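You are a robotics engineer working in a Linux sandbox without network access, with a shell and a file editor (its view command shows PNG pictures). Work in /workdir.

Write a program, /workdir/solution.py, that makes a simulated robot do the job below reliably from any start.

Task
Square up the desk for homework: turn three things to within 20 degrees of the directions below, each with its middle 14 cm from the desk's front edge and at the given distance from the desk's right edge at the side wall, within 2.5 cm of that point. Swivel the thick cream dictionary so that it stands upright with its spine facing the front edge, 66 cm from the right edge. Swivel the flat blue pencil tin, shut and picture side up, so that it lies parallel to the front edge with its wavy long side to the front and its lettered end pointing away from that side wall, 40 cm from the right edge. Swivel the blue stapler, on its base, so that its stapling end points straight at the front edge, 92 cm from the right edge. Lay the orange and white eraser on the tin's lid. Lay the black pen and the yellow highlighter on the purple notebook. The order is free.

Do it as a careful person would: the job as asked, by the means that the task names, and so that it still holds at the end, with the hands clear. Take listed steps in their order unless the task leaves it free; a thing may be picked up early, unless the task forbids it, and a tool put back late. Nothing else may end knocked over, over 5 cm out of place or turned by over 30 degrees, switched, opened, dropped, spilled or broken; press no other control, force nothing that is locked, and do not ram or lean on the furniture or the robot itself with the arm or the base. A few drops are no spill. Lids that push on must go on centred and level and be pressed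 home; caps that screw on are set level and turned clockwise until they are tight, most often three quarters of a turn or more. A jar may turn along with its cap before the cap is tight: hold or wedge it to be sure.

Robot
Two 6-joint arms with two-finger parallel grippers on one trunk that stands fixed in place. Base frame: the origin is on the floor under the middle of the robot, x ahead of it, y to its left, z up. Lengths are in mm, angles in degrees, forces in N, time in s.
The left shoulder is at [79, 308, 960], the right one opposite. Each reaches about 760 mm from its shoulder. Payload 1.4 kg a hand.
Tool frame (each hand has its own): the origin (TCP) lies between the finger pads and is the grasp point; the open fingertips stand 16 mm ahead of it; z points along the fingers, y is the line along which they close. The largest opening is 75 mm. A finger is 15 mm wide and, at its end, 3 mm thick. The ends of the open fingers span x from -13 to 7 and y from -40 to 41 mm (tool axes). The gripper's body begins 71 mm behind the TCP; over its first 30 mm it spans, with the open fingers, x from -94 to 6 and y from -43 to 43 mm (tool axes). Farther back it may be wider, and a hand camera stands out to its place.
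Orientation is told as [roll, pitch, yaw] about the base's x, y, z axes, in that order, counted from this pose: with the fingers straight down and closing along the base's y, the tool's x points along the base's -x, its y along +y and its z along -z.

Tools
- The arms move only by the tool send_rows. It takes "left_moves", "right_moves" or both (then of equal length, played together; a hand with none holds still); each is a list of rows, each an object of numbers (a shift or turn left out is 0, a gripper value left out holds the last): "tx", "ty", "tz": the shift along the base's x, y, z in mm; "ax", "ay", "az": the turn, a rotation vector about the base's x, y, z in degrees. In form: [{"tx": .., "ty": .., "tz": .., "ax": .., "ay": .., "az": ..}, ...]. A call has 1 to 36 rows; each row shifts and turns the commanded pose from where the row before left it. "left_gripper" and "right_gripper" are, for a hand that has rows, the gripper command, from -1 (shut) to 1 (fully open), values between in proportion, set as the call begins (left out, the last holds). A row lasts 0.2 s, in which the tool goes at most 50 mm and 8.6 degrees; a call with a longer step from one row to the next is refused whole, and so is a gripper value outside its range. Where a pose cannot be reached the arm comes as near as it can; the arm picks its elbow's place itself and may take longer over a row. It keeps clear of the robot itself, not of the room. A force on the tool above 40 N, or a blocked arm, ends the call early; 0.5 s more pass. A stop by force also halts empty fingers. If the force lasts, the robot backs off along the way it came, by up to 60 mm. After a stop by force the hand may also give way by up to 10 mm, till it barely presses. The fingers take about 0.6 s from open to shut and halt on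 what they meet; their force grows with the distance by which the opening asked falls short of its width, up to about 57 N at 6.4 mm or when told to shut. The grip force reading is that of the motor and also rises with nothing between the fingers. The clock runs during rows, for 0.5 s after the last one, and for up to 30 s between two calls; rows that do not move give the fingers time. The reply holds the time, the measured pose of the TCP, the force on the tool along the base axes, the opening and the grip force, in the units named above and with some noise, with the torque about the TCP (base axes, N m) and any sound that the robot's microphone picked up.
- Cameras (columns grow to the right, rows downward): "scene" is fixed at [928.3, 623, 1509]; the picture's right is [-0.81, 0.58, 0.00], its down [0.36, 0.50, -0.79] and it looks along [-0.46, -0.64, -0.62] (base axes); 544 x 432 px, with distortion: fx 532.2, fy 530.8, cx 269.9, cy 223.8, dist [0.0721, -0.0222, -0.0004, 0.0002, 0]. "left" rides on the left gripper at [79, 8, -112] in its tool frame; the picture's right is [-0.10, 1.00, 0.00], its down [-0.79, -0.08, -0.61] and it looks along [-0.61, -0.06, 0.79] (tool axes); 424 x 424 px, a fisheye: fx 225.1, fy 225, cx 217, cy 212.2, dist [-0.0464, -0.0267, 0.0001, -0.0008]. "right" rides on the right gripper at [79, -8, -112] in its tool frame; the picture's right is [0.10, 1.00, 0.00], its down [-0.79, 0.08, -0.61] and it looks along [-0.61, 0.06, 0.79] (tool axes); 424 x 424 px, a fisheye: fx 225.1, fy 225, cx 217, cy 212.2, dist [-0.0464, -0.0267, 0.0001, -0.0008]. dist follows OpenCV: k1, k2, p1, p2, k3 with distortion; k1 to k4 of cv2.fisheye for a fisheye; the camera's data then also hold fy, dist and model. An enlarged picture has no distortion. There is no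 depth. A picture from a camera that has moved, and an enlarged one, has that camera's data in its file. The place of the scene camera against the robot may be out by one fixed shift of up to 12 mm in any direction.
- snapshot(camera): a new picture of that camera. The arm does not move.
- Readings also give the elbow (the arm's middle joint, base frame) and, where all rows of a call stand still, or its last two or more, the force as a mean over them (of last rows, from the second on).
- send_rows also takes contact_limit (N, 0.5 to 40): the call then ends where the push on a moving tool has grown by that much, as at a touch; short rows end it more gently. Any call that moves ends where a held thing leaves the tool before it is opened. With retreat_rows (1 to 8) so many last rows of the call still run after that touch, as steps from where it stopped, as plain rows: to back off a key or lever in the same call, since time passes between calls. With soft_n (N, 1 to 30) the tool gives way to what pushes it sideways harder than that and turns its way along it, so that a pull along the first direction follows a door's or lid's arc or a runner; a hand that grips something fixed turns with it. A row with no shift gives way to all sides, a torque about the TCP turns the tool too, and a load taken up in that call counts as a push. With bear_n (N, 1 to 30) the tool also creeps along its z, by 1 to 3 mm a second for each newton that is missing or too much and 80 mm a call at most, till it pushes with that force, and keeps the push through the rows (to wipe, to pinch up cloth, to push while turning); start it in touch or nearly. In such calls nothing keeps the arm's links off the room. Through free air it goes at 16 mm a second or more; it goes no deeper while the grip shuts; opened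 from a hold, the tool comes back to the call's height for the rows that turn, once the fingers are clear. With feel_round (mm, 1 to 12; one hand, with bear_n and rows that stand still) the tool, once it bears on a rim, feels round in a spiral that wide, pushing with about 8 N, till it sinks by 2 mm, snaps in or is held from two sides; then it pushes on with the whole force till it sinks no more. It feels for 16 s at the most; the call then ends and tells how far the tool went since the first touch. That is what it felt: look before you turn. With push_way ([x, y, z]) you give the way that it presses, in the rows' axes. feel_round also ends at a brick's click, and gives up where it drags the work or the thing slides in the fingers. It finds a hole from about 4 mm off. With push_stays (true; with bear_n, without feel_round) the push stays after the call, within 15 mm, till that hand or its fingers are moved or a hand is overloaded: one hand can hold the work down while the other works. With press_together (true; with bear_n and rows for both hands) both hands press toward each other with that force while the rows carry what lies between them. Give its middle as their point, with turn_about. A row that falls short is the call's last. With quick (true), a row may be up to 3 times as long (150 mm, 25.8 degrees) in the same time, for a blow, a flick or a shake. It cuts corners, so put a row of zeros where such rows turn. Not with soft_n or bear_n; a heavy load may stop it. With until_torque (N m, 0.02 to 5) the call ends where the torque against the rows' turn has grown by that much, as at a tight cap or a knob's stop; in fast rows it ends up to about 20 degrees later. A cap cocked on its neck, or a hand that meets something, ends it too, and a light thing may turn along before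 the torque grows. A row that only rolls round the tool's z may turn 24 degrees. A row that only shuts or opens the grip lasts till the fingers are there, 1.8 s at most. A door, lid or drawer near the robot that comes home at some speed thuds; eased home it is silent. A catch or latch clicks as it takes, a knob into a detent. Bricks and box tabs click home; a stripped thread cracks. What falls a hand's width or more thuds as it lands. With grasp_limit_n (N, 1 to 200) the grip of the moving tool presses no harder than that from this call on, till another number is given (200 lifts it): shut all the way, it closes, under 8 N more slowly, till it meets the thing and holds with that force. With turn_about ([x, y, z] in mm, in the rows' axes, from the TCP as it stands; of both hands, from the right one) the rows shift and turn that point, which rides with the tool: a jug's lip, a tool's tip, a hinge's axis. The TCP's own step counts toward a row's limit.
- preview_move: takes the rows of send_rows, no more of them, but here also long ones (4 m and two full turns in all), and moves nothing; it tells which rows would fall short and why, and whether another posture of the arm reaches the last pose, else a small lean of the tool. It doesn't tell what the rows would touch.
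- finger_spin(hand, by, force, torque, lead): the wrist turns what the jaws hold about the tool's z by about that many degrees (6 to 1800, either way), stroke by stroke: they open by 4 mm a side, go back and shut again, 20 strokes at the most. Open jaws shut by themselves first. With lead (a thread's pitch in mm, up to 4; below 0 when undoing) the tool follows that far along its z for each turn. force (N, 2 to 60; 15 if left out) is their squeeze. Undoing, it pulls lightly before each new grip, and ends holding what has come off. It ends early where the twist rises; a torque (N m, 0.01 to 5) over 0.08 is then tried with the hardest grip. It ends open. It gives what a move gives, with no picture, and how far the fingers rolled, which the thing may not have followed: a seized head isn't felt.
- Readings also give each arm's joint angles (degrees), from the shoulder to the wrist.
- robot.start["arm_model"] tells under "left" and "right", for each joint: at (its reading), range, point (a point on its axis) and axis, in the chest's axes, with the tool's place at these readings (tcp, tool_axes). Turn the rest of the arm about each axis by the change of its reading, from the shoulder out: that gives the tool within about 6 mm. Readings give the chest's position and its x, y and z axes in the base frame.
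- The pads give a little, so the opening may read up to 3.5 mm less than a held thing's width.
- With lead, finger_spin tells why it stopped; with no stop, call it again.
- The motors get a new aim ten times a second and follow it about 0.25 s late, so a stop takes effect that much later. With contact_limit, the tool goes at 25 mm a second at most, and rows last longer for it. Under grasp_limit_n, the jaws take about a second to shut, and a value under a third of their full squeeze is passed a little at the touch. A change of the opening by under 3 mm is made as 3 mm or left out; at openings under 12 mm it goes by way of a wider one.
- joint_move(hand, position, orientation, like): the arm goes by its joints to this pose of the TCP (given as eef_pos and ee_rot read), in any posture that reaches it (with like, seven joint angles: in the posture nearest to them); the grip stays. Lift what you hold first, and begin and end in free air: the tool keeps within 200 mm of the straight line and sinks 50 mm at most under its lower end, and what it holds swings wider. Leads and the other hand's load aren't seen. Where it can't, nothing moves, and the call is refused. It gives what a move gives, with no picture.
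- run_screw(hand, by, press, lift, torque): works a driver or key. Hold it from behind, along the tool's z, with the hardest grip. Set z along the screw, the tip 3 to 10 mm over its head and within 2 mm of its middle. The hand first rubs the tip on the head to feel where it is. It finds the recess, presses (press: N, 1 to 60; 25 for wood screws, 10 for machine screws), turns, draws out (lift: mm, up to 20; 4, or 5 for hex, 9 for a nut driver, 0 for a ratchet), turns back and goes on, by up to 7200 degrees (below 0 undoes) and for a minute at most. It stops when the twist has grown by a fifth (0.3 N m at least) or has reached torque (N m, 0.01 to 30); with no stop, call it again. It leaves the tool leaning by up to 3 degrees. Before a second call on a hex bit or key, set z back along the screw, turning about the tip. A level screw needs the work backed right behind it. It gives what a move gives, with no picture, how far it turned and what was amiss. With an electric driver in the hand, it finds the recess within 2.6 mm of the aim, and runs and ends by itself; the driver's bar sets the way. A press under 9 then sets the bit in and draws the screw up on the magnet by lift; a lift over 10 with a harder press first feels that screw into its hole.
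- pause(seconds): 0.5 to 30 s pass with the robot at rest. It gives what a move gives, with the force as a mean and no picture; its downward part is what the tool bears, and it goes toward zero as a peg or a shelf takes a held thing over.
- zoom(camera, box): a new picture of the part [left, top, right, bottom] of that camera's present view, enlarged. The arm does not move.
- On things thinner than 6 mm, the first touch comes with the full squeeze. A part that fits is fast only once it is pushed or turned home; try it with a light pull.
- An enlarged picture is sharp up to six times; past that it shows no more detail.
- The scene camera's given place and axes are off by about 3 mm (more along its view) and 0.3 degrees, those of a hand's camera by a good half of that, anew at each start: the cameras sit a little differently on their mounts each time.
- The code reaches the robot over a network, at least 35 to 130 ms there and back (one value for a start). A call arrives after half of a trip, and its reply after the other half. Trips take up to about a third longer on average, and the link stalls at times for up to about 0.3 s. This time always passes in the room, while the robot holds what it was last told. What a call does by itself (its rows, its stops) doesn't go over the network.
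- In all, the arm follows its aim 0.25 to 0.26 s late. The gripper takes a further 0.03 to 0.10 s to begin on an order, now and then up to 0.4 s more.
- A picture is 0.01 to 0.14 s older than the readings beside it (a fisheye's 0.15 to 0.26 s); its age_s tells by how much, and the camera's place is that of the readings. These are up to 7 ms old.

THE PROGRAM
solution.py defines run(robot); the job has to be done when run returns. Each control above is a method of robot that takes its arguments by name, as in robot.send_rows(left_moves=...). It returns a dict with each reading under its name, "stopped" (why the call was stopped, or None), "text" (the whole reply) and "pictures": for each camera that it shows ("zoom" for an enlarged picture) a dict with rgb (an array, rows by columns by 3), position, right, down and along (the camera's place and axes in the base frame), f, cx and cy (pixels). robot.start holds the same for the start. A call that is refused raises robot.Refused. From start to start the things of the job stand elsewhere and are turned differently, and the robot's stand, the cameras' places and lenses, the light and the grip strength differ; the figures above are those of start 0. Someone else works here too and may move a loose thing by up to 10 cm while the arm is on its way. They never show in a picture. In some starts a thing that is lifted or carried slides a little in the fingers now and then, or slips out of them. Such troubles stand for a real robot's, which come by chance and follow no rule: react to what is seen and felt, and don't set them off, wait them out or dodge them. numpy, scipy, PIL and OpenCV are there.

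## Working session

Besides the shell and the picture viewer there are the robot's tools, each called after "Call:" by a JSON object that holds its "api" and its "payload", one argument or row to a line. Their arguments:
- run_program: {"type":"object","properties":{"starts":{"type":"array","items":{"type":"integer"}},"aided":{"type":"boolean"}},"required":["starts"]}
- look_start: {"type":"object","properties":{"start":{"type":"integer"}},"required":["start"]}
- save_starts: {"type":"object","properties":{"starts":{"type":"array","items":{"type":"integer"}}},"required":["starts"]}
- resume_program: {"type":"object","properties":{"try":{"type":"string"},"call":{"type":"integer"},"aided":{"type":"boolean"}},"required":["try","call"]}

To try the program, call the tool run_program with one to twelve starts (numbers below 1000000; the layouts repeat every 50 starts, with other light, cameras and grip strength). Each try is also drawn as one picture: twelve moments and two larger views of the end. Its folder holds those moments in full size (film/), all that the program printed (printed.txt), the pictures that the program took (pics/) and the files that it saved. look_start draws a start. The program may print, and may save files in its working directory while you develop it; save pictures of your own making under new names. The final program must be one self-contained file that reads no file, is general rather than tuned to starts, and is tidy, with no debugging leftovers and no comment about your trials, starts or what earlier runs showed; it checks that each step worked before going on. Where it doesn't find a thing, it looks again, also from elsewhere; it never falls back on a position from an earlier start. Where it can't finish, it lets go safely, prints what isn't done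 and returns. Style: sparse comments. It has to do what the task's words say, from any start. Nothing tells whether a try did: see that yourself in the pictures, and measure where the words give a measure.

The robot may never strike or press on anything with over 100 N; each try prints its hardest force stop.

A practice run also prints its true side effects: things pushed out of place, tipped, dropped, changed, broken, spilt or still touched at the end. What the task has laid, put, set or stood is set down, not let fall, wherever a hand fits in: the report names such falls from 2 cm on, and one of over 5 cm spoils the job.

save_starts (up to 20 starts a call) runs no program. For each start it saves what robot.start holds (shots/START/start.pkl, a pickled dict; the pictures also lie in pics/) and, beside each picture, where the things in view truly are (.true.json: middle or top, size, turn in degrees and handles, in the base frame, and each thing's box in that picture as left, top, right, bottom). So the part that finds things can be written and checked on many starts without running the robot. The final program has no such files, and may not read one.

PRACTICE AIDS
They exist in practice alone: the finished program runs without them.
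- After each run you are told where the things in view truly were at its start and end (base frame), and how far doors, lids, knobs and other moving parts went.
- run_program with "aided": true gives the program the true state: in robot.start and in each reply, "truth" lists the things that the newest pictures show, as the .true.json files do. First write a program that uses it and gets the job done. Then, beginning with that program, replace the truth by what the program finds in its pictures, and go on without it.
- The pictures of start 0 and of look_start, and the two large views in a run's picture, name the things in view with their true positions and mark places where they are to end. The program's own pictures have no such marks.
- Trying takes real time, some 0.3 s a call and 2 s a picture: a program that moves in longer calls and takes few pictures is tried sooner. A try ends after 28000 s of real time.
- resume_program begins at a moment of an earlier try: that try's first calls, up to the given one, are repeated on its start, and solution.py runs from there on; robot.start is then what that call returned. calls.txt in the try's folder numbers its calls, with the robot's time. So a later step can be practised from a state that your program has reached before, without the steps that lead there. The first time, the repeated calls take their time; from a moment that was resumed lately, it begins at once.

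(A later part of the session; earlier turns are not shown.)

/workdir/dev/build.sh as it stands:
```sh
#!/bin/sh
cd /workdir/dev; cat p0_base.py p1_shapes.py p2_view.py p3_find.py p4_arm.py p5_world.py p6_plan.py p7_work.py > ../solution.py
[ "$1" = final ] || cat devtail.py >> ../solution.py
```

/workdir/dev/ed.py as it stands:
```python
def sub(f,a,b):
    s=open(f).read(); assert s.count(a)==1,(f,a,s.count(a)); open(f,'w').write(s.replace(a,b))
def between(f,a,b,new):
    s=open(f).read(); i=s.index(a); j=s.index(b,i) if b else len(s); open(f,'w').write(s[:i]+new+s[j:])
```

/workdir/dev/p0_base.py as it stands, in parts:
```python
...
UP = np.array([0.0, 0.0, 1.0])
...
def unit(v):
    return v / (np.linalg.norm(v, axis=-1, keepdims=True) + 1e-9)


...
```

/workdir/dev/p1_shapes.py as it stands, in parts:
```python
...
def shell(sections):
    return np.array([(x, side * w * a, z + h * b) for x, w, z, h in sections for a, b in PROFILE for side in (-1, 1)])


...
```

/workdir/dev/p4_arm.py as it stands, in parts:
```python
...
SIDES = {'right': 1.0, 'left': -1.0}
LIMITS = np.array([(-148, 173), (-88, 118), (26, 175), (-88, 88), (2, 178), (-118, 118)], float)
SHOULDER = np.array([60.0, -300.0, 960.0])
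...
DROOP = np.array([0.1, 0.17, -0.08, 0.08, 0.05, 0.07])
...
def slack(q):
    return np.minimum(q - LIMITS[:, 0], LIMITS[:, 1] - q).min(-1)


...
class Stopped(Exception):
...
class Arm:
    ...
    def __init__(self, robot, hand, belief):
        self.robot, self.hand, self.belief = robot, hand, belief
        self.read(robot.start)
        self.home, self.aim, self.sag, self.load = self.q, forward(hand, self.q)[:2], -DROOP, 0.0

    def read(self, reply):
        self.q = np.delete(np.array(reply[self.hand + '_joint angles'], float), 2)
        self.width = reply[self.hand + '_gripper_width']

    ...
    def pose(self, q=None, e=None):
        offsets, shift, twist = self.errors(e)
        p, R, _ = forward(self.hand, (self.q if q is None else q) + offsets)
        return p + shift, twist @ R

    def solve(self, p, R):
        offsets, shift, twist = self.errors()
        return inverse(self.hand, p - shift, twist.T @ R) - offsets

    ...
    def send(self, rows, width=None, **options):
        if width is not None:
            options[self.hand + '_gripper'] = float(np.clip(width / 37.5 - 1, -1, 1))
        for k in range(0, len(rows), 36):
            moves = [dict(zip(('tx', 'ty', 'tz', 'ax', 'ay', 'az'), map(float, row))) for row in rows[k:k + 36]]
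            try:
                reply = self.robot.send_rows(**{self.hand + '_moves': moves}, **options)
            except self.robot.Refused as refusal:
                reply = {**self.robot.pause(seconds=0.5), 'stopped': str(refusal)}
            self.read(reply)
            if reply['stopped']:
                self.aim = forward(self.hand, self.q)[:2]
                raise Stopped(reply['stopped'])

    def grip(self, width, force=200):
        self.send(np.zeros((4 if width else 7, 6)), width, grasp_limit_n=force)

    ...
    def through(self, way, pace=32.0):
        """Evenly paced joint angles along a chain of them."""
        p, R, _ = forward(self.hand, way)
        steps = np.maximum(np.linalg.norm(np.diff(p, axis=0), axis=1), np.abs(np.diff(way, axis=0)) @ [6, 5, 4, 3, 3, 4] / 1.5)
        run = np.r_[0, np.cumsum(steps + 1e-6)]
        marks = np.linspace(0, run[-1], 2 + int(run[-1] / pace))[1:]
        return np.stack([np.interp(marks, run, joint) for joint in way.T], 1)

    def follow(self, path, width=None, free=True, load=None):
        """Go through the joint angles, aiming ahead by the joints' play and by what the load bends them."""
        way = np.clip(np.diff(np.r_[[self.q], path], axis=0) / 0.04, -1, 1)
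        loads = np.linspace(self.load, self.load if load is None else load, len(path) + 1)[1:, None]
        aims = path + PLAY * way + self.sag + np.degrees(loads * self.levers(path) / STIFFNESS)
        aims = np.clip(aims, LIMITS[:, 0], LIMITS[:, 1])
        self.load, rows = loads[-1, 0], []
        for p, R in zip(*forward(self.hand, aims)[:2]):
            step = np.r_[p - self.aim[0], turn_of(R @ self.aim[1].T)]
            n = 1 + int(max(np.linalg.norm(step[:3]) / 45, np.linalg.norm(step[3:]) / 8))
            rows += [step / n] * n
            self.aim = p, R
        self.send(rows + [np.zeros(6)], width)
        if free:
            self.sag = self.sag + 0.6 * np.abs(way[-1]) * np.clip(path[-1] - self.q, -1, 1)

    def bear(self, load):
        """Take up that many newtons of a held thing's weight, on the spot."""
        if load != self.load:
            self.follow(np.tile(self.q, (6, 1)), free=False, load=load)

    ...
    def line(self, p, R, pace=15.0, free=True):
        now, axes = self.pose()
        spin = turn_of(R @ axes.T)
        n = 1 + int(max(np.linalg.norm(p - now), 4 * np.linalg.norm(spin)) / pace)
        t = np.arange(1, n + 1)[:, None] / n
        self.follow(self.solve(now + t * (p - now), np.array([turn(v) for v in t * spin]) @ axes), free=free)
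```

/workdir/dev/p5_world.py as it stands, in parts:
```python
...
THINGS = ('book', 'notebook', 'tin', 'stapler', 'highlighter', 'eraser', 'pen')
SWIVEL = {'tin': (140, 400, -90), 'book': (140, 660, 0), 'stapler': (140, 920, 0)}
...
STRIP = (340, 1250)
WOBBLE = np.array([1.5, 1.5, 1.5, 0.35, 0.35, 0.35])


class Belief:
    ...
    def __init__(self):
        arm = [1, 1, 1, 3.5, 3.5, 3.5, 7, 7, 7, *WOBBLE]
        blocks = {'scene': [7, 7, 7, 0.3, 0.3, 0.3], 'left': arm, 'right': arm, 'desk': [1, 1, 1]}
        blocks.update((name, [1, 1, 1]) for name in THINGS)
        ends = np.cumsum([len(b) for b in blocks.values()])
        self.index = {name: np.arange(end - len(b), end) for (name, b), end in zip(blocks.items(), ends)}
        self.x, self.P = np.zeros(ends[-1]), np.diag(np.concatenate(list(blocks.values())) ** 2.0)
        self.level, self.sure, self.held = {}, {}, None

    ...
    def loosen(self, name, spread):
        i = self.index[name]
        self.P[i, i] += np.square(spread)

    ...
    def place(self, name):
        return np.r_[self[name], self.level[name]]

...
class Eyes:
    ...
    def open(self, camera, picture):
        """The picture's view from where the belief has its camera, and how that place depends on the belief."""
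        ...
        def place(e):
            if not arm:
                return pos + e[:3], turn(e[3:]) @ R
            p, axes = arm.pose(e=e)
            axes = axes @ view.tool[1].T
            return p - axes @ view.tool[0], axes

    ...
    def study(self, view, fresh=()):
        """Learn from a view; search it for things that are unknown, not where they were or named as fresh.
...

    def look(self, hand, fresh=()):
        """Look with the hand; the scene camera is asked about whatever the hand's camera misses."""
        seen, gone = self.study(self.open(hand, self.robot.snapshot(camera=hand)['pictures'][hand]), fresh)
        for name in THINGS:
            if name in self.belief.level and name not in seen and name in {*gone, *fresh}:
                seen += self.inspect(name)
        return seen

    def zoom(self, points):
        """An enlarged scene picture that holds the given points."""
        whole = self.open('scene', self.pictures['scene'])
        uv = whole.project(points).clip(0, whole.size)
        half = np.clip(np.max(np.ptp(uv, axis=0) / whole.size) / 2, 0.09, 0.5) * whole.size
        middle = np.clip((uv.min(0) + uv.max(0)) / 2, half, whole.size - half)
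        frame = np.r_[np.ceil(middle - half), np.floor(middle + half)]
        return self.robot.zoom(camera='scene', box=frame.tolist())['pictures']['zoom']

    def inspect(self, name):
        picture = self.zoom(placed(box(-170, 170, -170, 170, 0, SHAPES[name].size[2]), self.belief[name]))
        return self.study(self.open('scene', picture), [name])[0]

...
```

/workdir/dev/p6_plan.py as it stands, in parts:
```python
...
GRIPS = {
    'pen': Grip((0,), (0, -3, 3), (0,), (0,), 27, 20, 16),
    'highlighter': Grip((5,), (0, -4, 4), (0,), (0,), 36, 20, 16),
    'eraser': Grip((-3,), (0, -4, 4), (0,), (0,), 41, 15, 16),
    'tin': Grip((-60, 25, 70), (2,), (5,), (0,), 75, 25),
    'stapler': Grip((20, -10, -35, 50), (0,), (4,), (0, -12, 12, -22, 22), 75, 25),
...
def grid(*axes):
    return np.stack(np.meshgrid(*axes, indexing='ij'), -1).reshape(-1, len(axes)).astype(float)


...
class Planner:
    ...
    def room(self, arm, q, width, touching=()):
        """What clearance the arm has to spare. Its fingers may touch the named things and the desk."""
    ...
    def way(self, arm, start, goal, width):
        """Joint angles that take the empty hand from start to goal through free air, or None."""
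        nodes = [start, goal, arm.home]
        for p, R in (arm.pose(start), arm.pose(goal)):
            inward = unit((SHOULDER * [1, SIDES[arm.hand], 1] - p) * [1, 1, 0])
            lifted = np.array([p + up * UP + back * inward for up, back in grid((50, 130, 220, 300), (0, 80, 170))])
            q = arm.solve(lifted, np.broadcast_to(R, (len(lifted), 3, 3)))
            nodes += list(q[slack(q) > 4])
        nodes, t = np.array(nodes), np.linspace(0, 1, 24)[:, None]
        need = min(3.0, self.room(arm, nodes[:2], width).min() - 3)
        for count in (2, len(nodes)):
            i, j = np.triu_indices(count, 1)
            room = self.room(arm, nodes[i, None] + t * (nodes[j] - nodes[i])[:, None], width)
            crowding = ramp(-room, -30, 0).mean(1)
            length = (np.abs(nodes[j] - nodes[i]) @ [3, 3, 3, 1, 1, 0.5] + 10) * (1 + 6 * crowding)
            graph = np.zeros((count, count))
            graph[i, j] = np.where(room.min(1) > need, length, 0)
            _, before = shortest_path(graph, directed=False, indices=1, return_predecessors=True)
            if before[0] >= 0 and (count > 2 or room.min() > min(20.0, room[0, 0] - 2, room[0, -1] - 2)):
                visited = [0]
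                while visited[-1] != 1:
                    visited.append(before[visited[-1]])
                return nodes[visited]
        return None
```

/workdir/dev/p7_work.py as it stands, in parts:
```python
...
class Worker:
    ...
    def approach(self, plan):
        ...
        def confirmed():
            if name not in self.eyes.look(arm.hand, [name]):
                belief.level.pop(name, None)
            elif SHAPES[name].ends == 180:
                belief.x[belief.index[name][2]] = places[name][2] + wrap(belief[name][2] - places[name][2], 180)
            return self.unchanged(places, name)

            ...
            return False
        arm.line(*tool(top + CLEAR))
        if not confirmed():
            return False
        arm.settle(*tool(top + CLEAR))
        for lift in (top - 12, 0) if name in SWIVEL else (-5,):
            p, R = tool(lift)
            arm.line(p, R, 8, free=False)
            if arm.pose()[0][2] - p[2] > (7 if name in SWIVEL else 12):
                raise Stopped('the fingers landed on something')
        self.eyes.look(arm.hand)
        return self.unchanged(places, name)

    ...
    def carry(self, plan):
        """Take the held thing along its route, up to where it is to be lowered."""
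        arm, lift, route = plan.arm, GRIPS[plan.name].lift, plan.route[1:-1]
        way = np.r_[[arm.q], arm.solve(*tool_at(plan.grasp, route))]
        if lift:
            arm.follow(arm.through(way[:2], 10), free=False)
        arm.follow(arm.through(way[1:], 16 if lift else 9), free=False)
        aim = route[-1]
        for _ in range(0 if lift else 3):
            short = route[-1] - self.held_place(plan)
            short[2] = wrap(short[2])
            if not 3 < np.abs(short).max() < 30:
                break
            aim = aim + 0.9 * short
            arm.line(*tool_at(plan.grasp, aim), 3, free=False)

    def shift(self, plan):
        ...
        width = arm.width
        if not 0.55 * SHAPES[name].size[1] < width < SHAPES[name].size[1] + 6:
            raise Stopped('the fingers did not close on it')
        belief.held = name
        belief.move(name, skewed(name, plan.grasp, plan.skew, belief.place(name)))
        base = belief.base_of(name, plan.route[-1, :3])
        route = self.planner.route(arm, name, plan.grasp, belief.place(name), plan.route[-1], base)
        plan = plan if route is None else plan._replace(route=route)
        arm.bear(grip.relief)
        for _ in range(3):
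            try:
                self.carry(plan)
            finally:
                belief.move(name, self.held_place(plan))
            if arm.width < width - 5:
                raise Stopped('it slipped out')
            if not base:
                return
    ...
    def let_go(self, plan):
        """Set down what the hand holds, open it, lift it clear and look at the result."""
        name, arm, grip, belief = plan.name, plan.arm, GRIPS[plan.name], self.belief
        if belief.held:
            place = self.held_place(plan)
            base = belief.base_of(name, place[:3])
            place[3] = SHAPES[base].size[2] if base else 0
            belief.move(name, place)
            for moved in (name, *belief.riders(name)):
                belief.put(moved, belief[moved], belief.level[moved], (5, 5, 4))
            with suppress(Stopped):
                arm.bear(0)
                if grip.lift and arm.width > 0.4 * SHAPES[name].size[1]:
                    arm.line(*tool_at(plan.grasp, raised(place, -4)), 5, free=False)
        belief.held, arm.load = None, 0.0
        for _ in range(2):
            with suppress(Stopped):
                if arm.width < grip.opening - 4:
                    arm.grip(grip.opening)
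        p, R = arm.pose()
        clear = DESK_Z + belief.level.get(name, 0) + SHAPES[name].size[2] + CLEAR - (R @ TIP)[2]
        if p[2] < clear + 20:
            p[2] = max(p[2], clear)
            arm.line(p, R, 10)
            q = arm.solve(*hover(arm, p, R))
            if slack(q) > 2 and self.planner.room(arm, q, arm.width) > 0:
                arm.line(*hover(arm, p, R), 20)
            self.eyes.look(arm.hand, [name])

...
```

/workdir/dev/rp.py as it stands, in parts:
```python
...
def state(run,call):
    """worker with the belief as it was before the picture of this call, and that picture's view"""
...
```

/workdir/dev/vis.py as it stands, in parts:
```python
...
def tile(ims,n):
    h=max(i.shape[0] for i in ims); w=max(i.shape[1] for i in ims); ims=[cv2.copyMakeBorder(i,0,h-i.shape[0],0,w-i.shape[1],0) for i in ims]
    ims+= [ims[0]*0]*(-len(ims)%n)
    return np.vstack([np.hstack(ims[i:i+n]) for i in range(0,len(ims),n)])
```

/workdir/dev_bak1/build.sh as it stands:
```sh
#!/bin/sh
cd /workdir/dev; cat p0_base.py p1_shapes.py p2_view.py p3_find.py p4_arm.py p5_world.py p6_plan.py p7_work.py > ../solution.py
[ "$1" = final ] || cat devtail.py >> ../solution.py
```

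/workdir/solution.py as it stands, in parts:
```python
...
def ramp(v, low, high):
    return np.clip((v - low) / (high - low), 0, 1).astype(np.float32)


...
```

View /workdir/v/m.png

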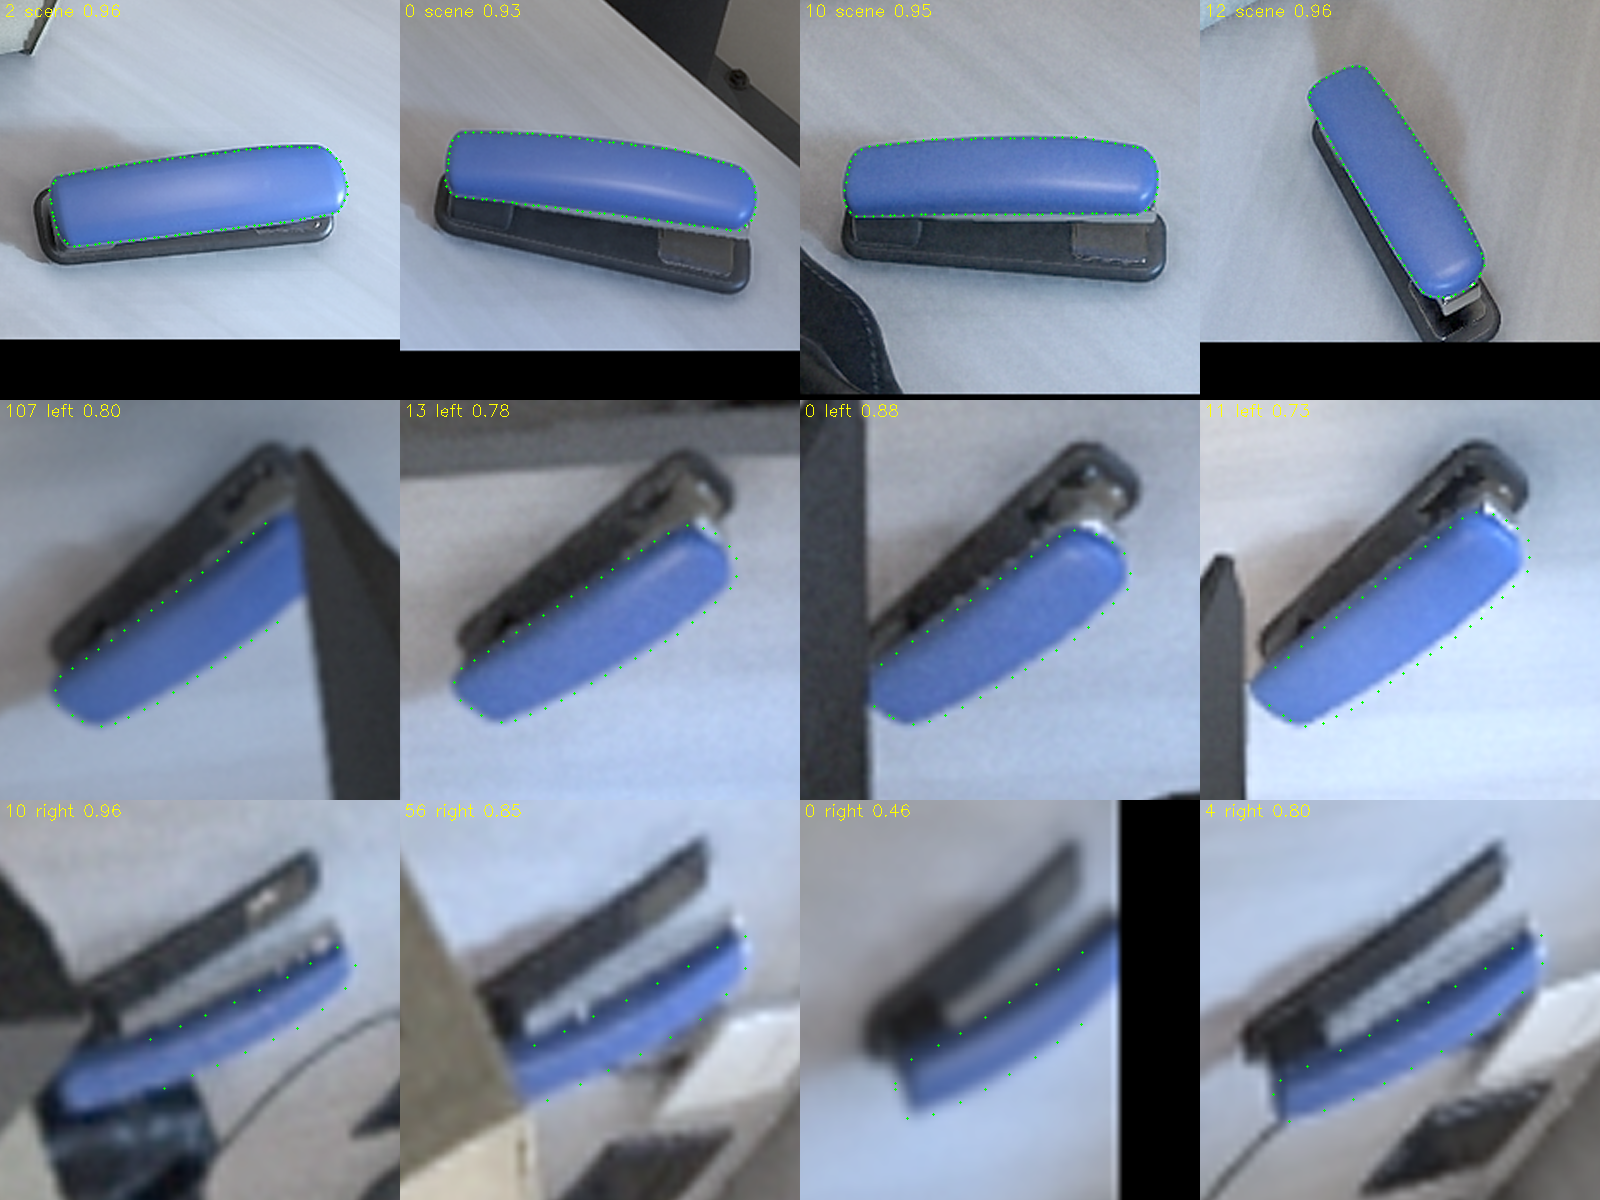

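```bash
cd /workdir/dev; export OMP_NUM_THREADS=1 OPENBLAS_NUM_THREADS=1; python3 - <<'E'
from ed import *
between('p1_shapes.py',"SHELL = np.array","def shell(",'''SHELL = np.array([(-69, 7.3, 50.4, 3), (-62.7, 14.6, 50.4, 5.4), (-35, 16.6, 51.2, 7), (0, 16.9, 48.4, 7.1),
                  (35, 16.7, 42, 6.9), (65.2, 16, 35.2, 5.5), (70.2, 10.2, 34.3, 5)])
PROFILE = [(0.5, -1), (1.02, -0.5), (0.93, 0.85), (0.3, 1)]


''')
E
cat > t22.py <<'E'
from rp import *
w,view,log,views=state('../runs/010_start7',72); P=w.planner; a=w.arms['left']
print(a.q,a.home,a.pose()[0],P.room(a,np.array([a.q,a.home]),75),w.belief['book'])
print(P.way(a,a.q,a.home,75))
nodes=[a.q,a.home]
for p,R in (a.pose(a.q),a.pose(a.home)):
    inward=unit((SHOULDER*[1,SIDES[a.hand],1]-p)*[1,1,0])
    L=np.array([p+up*UP+back*inward for up,back in grid((50,130,220,300),(0,80,170))]); q=a.solve(L,np.broadcast_to(R,(len(L),3,3)))
    t=np.linspace(0,1,24)[:,None]
    for l,x in zip(L,q): print(l,x,slack(x).round(),P.room(a,x,75).round(),P.room(a,a.q+t*(x-a.q),75).min().round(),P.room(a,a.home+t*(x-a.home),75).min().round())
E
python3 t22.py
```

```text
[ 36.7  48.2  58.1  60.1  73.7 -48.7] [-26.3   5.6  95.2  78.9  90.7 -26.3] [447.1  -8.9 873.5] [ 30. 146.] [466.5 244.7  44.8]
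None
[447.1  -8.9 923.5] [ 36.7  49.   45.3  72.1  73.7 -48.7] 16.0 31.0 30.0 -15.0
[384.5  41.  923.5] [ 36.4  26.4  82.6  57.6  73.6 -49. ] 30.0 10.0 4.0 -16.0
[314.2  97.1 923.5] [ 36.    6.8 108.2  51.6  73.6 -49.5] 36.0 47.0 4.0 -23.0
[ 447.1   -8.9 1003.5] [ 36.7  56.7  13.5  96.2  73.7 -48.7] -12.0 31.0 30.0 -2.0
[ 384.5   41.  1003.5] [ 36.4  27.6  62.5  76.4  73.6 -49. ] 12.0 65.0 15.0 -7.0
[ 314.2   97.1 1003.5] [ 36.    5.9  91.   69.8  73.6 -49.5] 18.0 89.0 8.0 2.0
[ 447.1   -8.9 1093.5] [ 36.7  49.3  13.5 103.6  73.7 -48.7] -16.0 40.0 30.0 24.0
[ 384.5   41.  1093.5] [ 36.4  43.8  13.5 109.2  73.6 -49. ] -21.0 67.0 28.0 45.0
[ 314.2   97.1 1093.5] [ 36.   12.5  61.6  92.6  73.6 -49.5] -5.0 123.0 16.0 47.0
[ 447.1   -8.9 1173.5] [ 36.7  43.9  13.5 109.   73.7 -48.7] -21.0 65.0 28.0 44.0
[ 384.5   41.  1173.5] [ 36.4  38.3  13.5 114.7  73.6 -49. ] -27.0 97.0 26.0 65.0
[ 314.2   97.1 1173.5] [ 36.   30.8  13.5 122.2  73.6 -49.5] -34.0 137.0 24.0 95.0
[ 281.1  431.7 1041.8] [-26.3   7.1  82.   90.6  90.7 -26.3] -3.0 177.0 -29.0 146.0
[ 212.3  390.7 1041.8] [-24.5 -10.1  99.   90.9  90.6 -24.5] -3.0 136.0 -32.0 136.0
[ 135.   344.7 1041.8] [-19.8 -28.6 111.   97.5  90.5 -19.8] -9.0 123.0 -21.0 121.0
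[ 281.1  431.7 1121.8] [-26.3  16.4  50.2 113.1  90.7 -26.3] -25.0 227.0 -24.0 146.0
[ 212.3  390.7 1121.8] [-24.5  -2.8  72.6 110.   90.6 -24.5] -22.0 211.0 -23.0 146.0
[ 135.   344.7 1121.8] [-19.8 -20.2  85.8 114.2  90.5 -19.8] -26.0 203.0 -17.0 146.0
[ 281.1  431.7 1211.8] [-26.3  29.1  13.5 137.1  90.7 -26.3] -49.0 230.0 -15.0 146.0
[ 212.3  390.7 1211.8] [-24.5  21.6  13.5 144.6  90.6 -24.5] -57.0 242.0 -11.0 146.0
[ 135.   344.7 1211.8] [-19.8   0.1  38.3 141.4  90.5 -19.8] -53.0 261.0 -11.0 146.0
[ 281.1  431.7 1291.8] [-26.3  25.5  13.5 140.7  90.7 -26.3] -53.0 236.0 -14.0 146.0
[ 212.3  390.7 1291.8] [-24.5  18.8  13.5 147.5  90.6 -24.5] -59.0 246.0 -9.0 146.0
[ 135.   344.7 1291.8] [-19.8  10.5  13.5 155.8  90.5 -19.8] -68.0 256.0 -8.0 146.0
```

```bash
cd /workdir/dev; export OMP_NUM_THREADS=1 OPENBLAS_NUM_THREADS=1; python3 - <<'E'
from ed import *
sub('p6_plan.py',"            nodes += list(q[slack(q) > 4])\n","            nodes += list(np.clip(q, LIMITS[:, 0] + 5, LIMITS[:, 1] - 5))\n")
sub('p6_plan.py',"(0,), (0,), 27, 20, 16)","(0,), (0,), 27, 25, 16)")
sub('p6_plan.py',"(0,), (0,), 36, 20, 16)","(0,), (0,), 36, 25, 16)")
sub('p6_plan.py',"(0,), (0,), 41, 15, 16)","(0,), (0,), 41, 25, 16)")
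# load ramp
sub('p4_arm.py',"        loads = np.linspace(self.load, self.load if load is None else load, len(path) + 1)[1:, None]\n",
"        share = ramp(np.arange(len(path)), -1, min(len(path), 4) - 1)[:, None]\n        loads = self.load + share * (0 if load is None else load - self.load)\n")
sub('p4_arm.py',"np.tile(self.q, (6, 1))","np.tile(self.q, (4, 1))")
sub('p7_work.py',"        arm.bear(grip.relief)\n","        arm.bear(grip.relief / 2)\n")
sub('p7_work.py',"arm.follow(arm.through(way[1:], 16 if lift else 9), free=False)","arm.follow(arm.through(way[1:], 16 if lift else 9), free=False, load=GRIPS[plan.name].relief)")
# opening
sub('p4_arm.py',"-DROOP, 0.0\n","-DROOP, 0.0\n        self.asked = self.width\n")
sub('p4_arm.py',"        if width is not None:\n            options[","        if width is not None:\n            self.asked = width\n            options[")
sub('p7_work.py',"if arm.width < grip.opening - 4:","if min(arm.asked, arm.width) < grip.opening - 4:")
# easing off
sub('p7_work.py',"""            if arm.pose()[0][2] - p[2] > (7 if name in SWIVEL else 12):
                raise Stopped('the fingers landed on something')
""","""            short = arm.pose()[0][2] - p[2]
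            if short > (7 if name in SWIVEL else 12):
                raise Stopped('the fingers landed on something')
        if short > 7:
            arm.line(p + (short - 3) * UP, R, free=False)
""")
# hand misses what the scene camera sees
between('p5_world.py',"    def look(self, hand, fresh=()):","    def zoom(",'''    def look(self, hand, fresh=()):
        """Look with the hand. The scene camera is asked about whatever the hand's camera misses;
        if that is still in its place, the arm's errors are estimated anew. Returns the things seen by either."""
        belief, picture = self.belief, self.robot.snapshot(camera=hand)['pictures'][hand]
        seen, gone = self.study(self.open(hand, picture), fresh)
        places = {name: belief.place(name) for name in THINGS
                  if name in belief.level and name not in seen and name in {*gone, *fresh}}
        for name in places:
            if name in belief.level:
                seen += self.inspect(name)
        if any(name in belief.level and np.abs(belief.place(name) - places[name]).max() < 8 for name in gone):
            belief.loosen(hand, ARM_SPREAD / 2)
            _, gone = self.study(self.open(hand, picture), fresh)
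        return set(seen) - gone

''')
sub('p5_world.py',"""        arm = [1, 1, 1, 3.5, 3.5, 3.5, 7, 7, 7, *WOBBLE]
        blocks = {'scene': [7, 7, 7, 0.3, 0.3, 0.3], 'left': arm, 'right': arm, 'desk': [1, 1, 1]}
""","""        blocks = {'scene': [7, 7, 7, 0.3, 0.3, 0.3], 'left': ARM_SPREAD, 'right': ARM_SPREAD, 'desk': [1, 1, 1]}
""")
sub('p5_world.py',"0.35, 0.35, 0.35])\n","0.35, 0.35, 0.35])\nARM_SPREAD = np.r_[1, 1, 1, 3.5, 3.5, 3.5, 7, 7, 7, WOBBLE]\n")
E
python3 t22.py | head -8; sh build.sh; python3 -c "import ast;ast.parse(open('../solution.py').read())"
```

```text
[ 36.7  48.2  58.1  60.1  73.7 -48.7] [-26.3   5.6  95.2  78.9  90.7 -26.3] [447.1  -8.9 873.5] [ 30. 146.] [466.5 244.7  44.8]
[[ 36.7  48.2  58.1  60.1  73.7 -48.7]
 [ 36.   12.5  61.6  83.   73.6 -49.5]
 [-26.3   5.6  95.2  78.9  90.7 -26.3]]
[447.1  -8.9 923.5] [ 36.7  49.   45.3  72.1  73.7 -48.7] 16.0 31.0 30.0 -15.0
[384.5  41.  923.5] [ 36.4  26.4  82.6  57.6  73.6 -49. ] 30.0 10.0 4.0 -16.0
[314.2  97.1 923.5] [ 36.    6.8 108.2  51.6  73.6 -49.5] 36.0 47.0 4.0 -23.0
[ 447.1   -8.9 1003.5] [ 36.7  56.7  13.5  96.2  73.7 -48.7] -12.0 31.0 30.0 -2.0
```

```bash
cd /workdir/dev; grep -c GONE ../runs/009_*/trace.txt ../runs/010_*/trace.txt | tr '\n' ' '; python3 - <<'E'
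from ed import *
between('p5_world.py',"    def look(self, hand, fresh=()):","    def zoom(",'''    def look(self, hand, fresh=()):
        """Look with the hand, and ask the scene camera about whatever the hand's camera misses.
        If a fresh thing is in its place after all, the arm's errors are estimated anew."""
        belief, picture = self.belief, self.robot.snapshot(camera=hand)['pictures'][hand]
        seen, gone = self.study(self.open(hand, picture), fresh)
        places = {name: belief.place(name) for name in fresh if name in gone}
        for name in THINGS:
            if name in belief.level and name not in seen and name in {*gone, *fresh}:
                seen += self.inspect(name)
        if any(name in belief.level and np.abs(belief.place(name) - at).max() < 8 for name, at in places.items()):
            belief.loosen(hand, ARM_SPREAD / 2)
            again, gone = self.study(self.open(hand, picture), fresh)
            seen += again
        return seen, gone

''')
sub('p7_work.py',"""            if name not in self.eyes.look(arm.hand, [name]):
""","""            seen, missed = self.eyes.look(arm.hand, [name])
            if name not in seen or (name in missed and self.tries[name] < 3):
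""")
E
sh build.sh
```

```text
../runs/009_start1/trace.txt:0 ../runs/009_start2/trace.txt:0 ../runs/009_start3/trace.txt:0 ../runs/009_start4/trace.txt:2 ../runs/010_start10/trace.txt:0 ../runs/010_start11/trace.txt:0 ../runs/010_start12/trace.txt:0 ../runs/010_start5/trace.txt:2 ../runs/010_start6/trace.txt:0 ../runs/010_start7/trace.txt:2 ../runs/010_start8/trace.txt:0 ../runs/010_start9/trace.txt:1 
```

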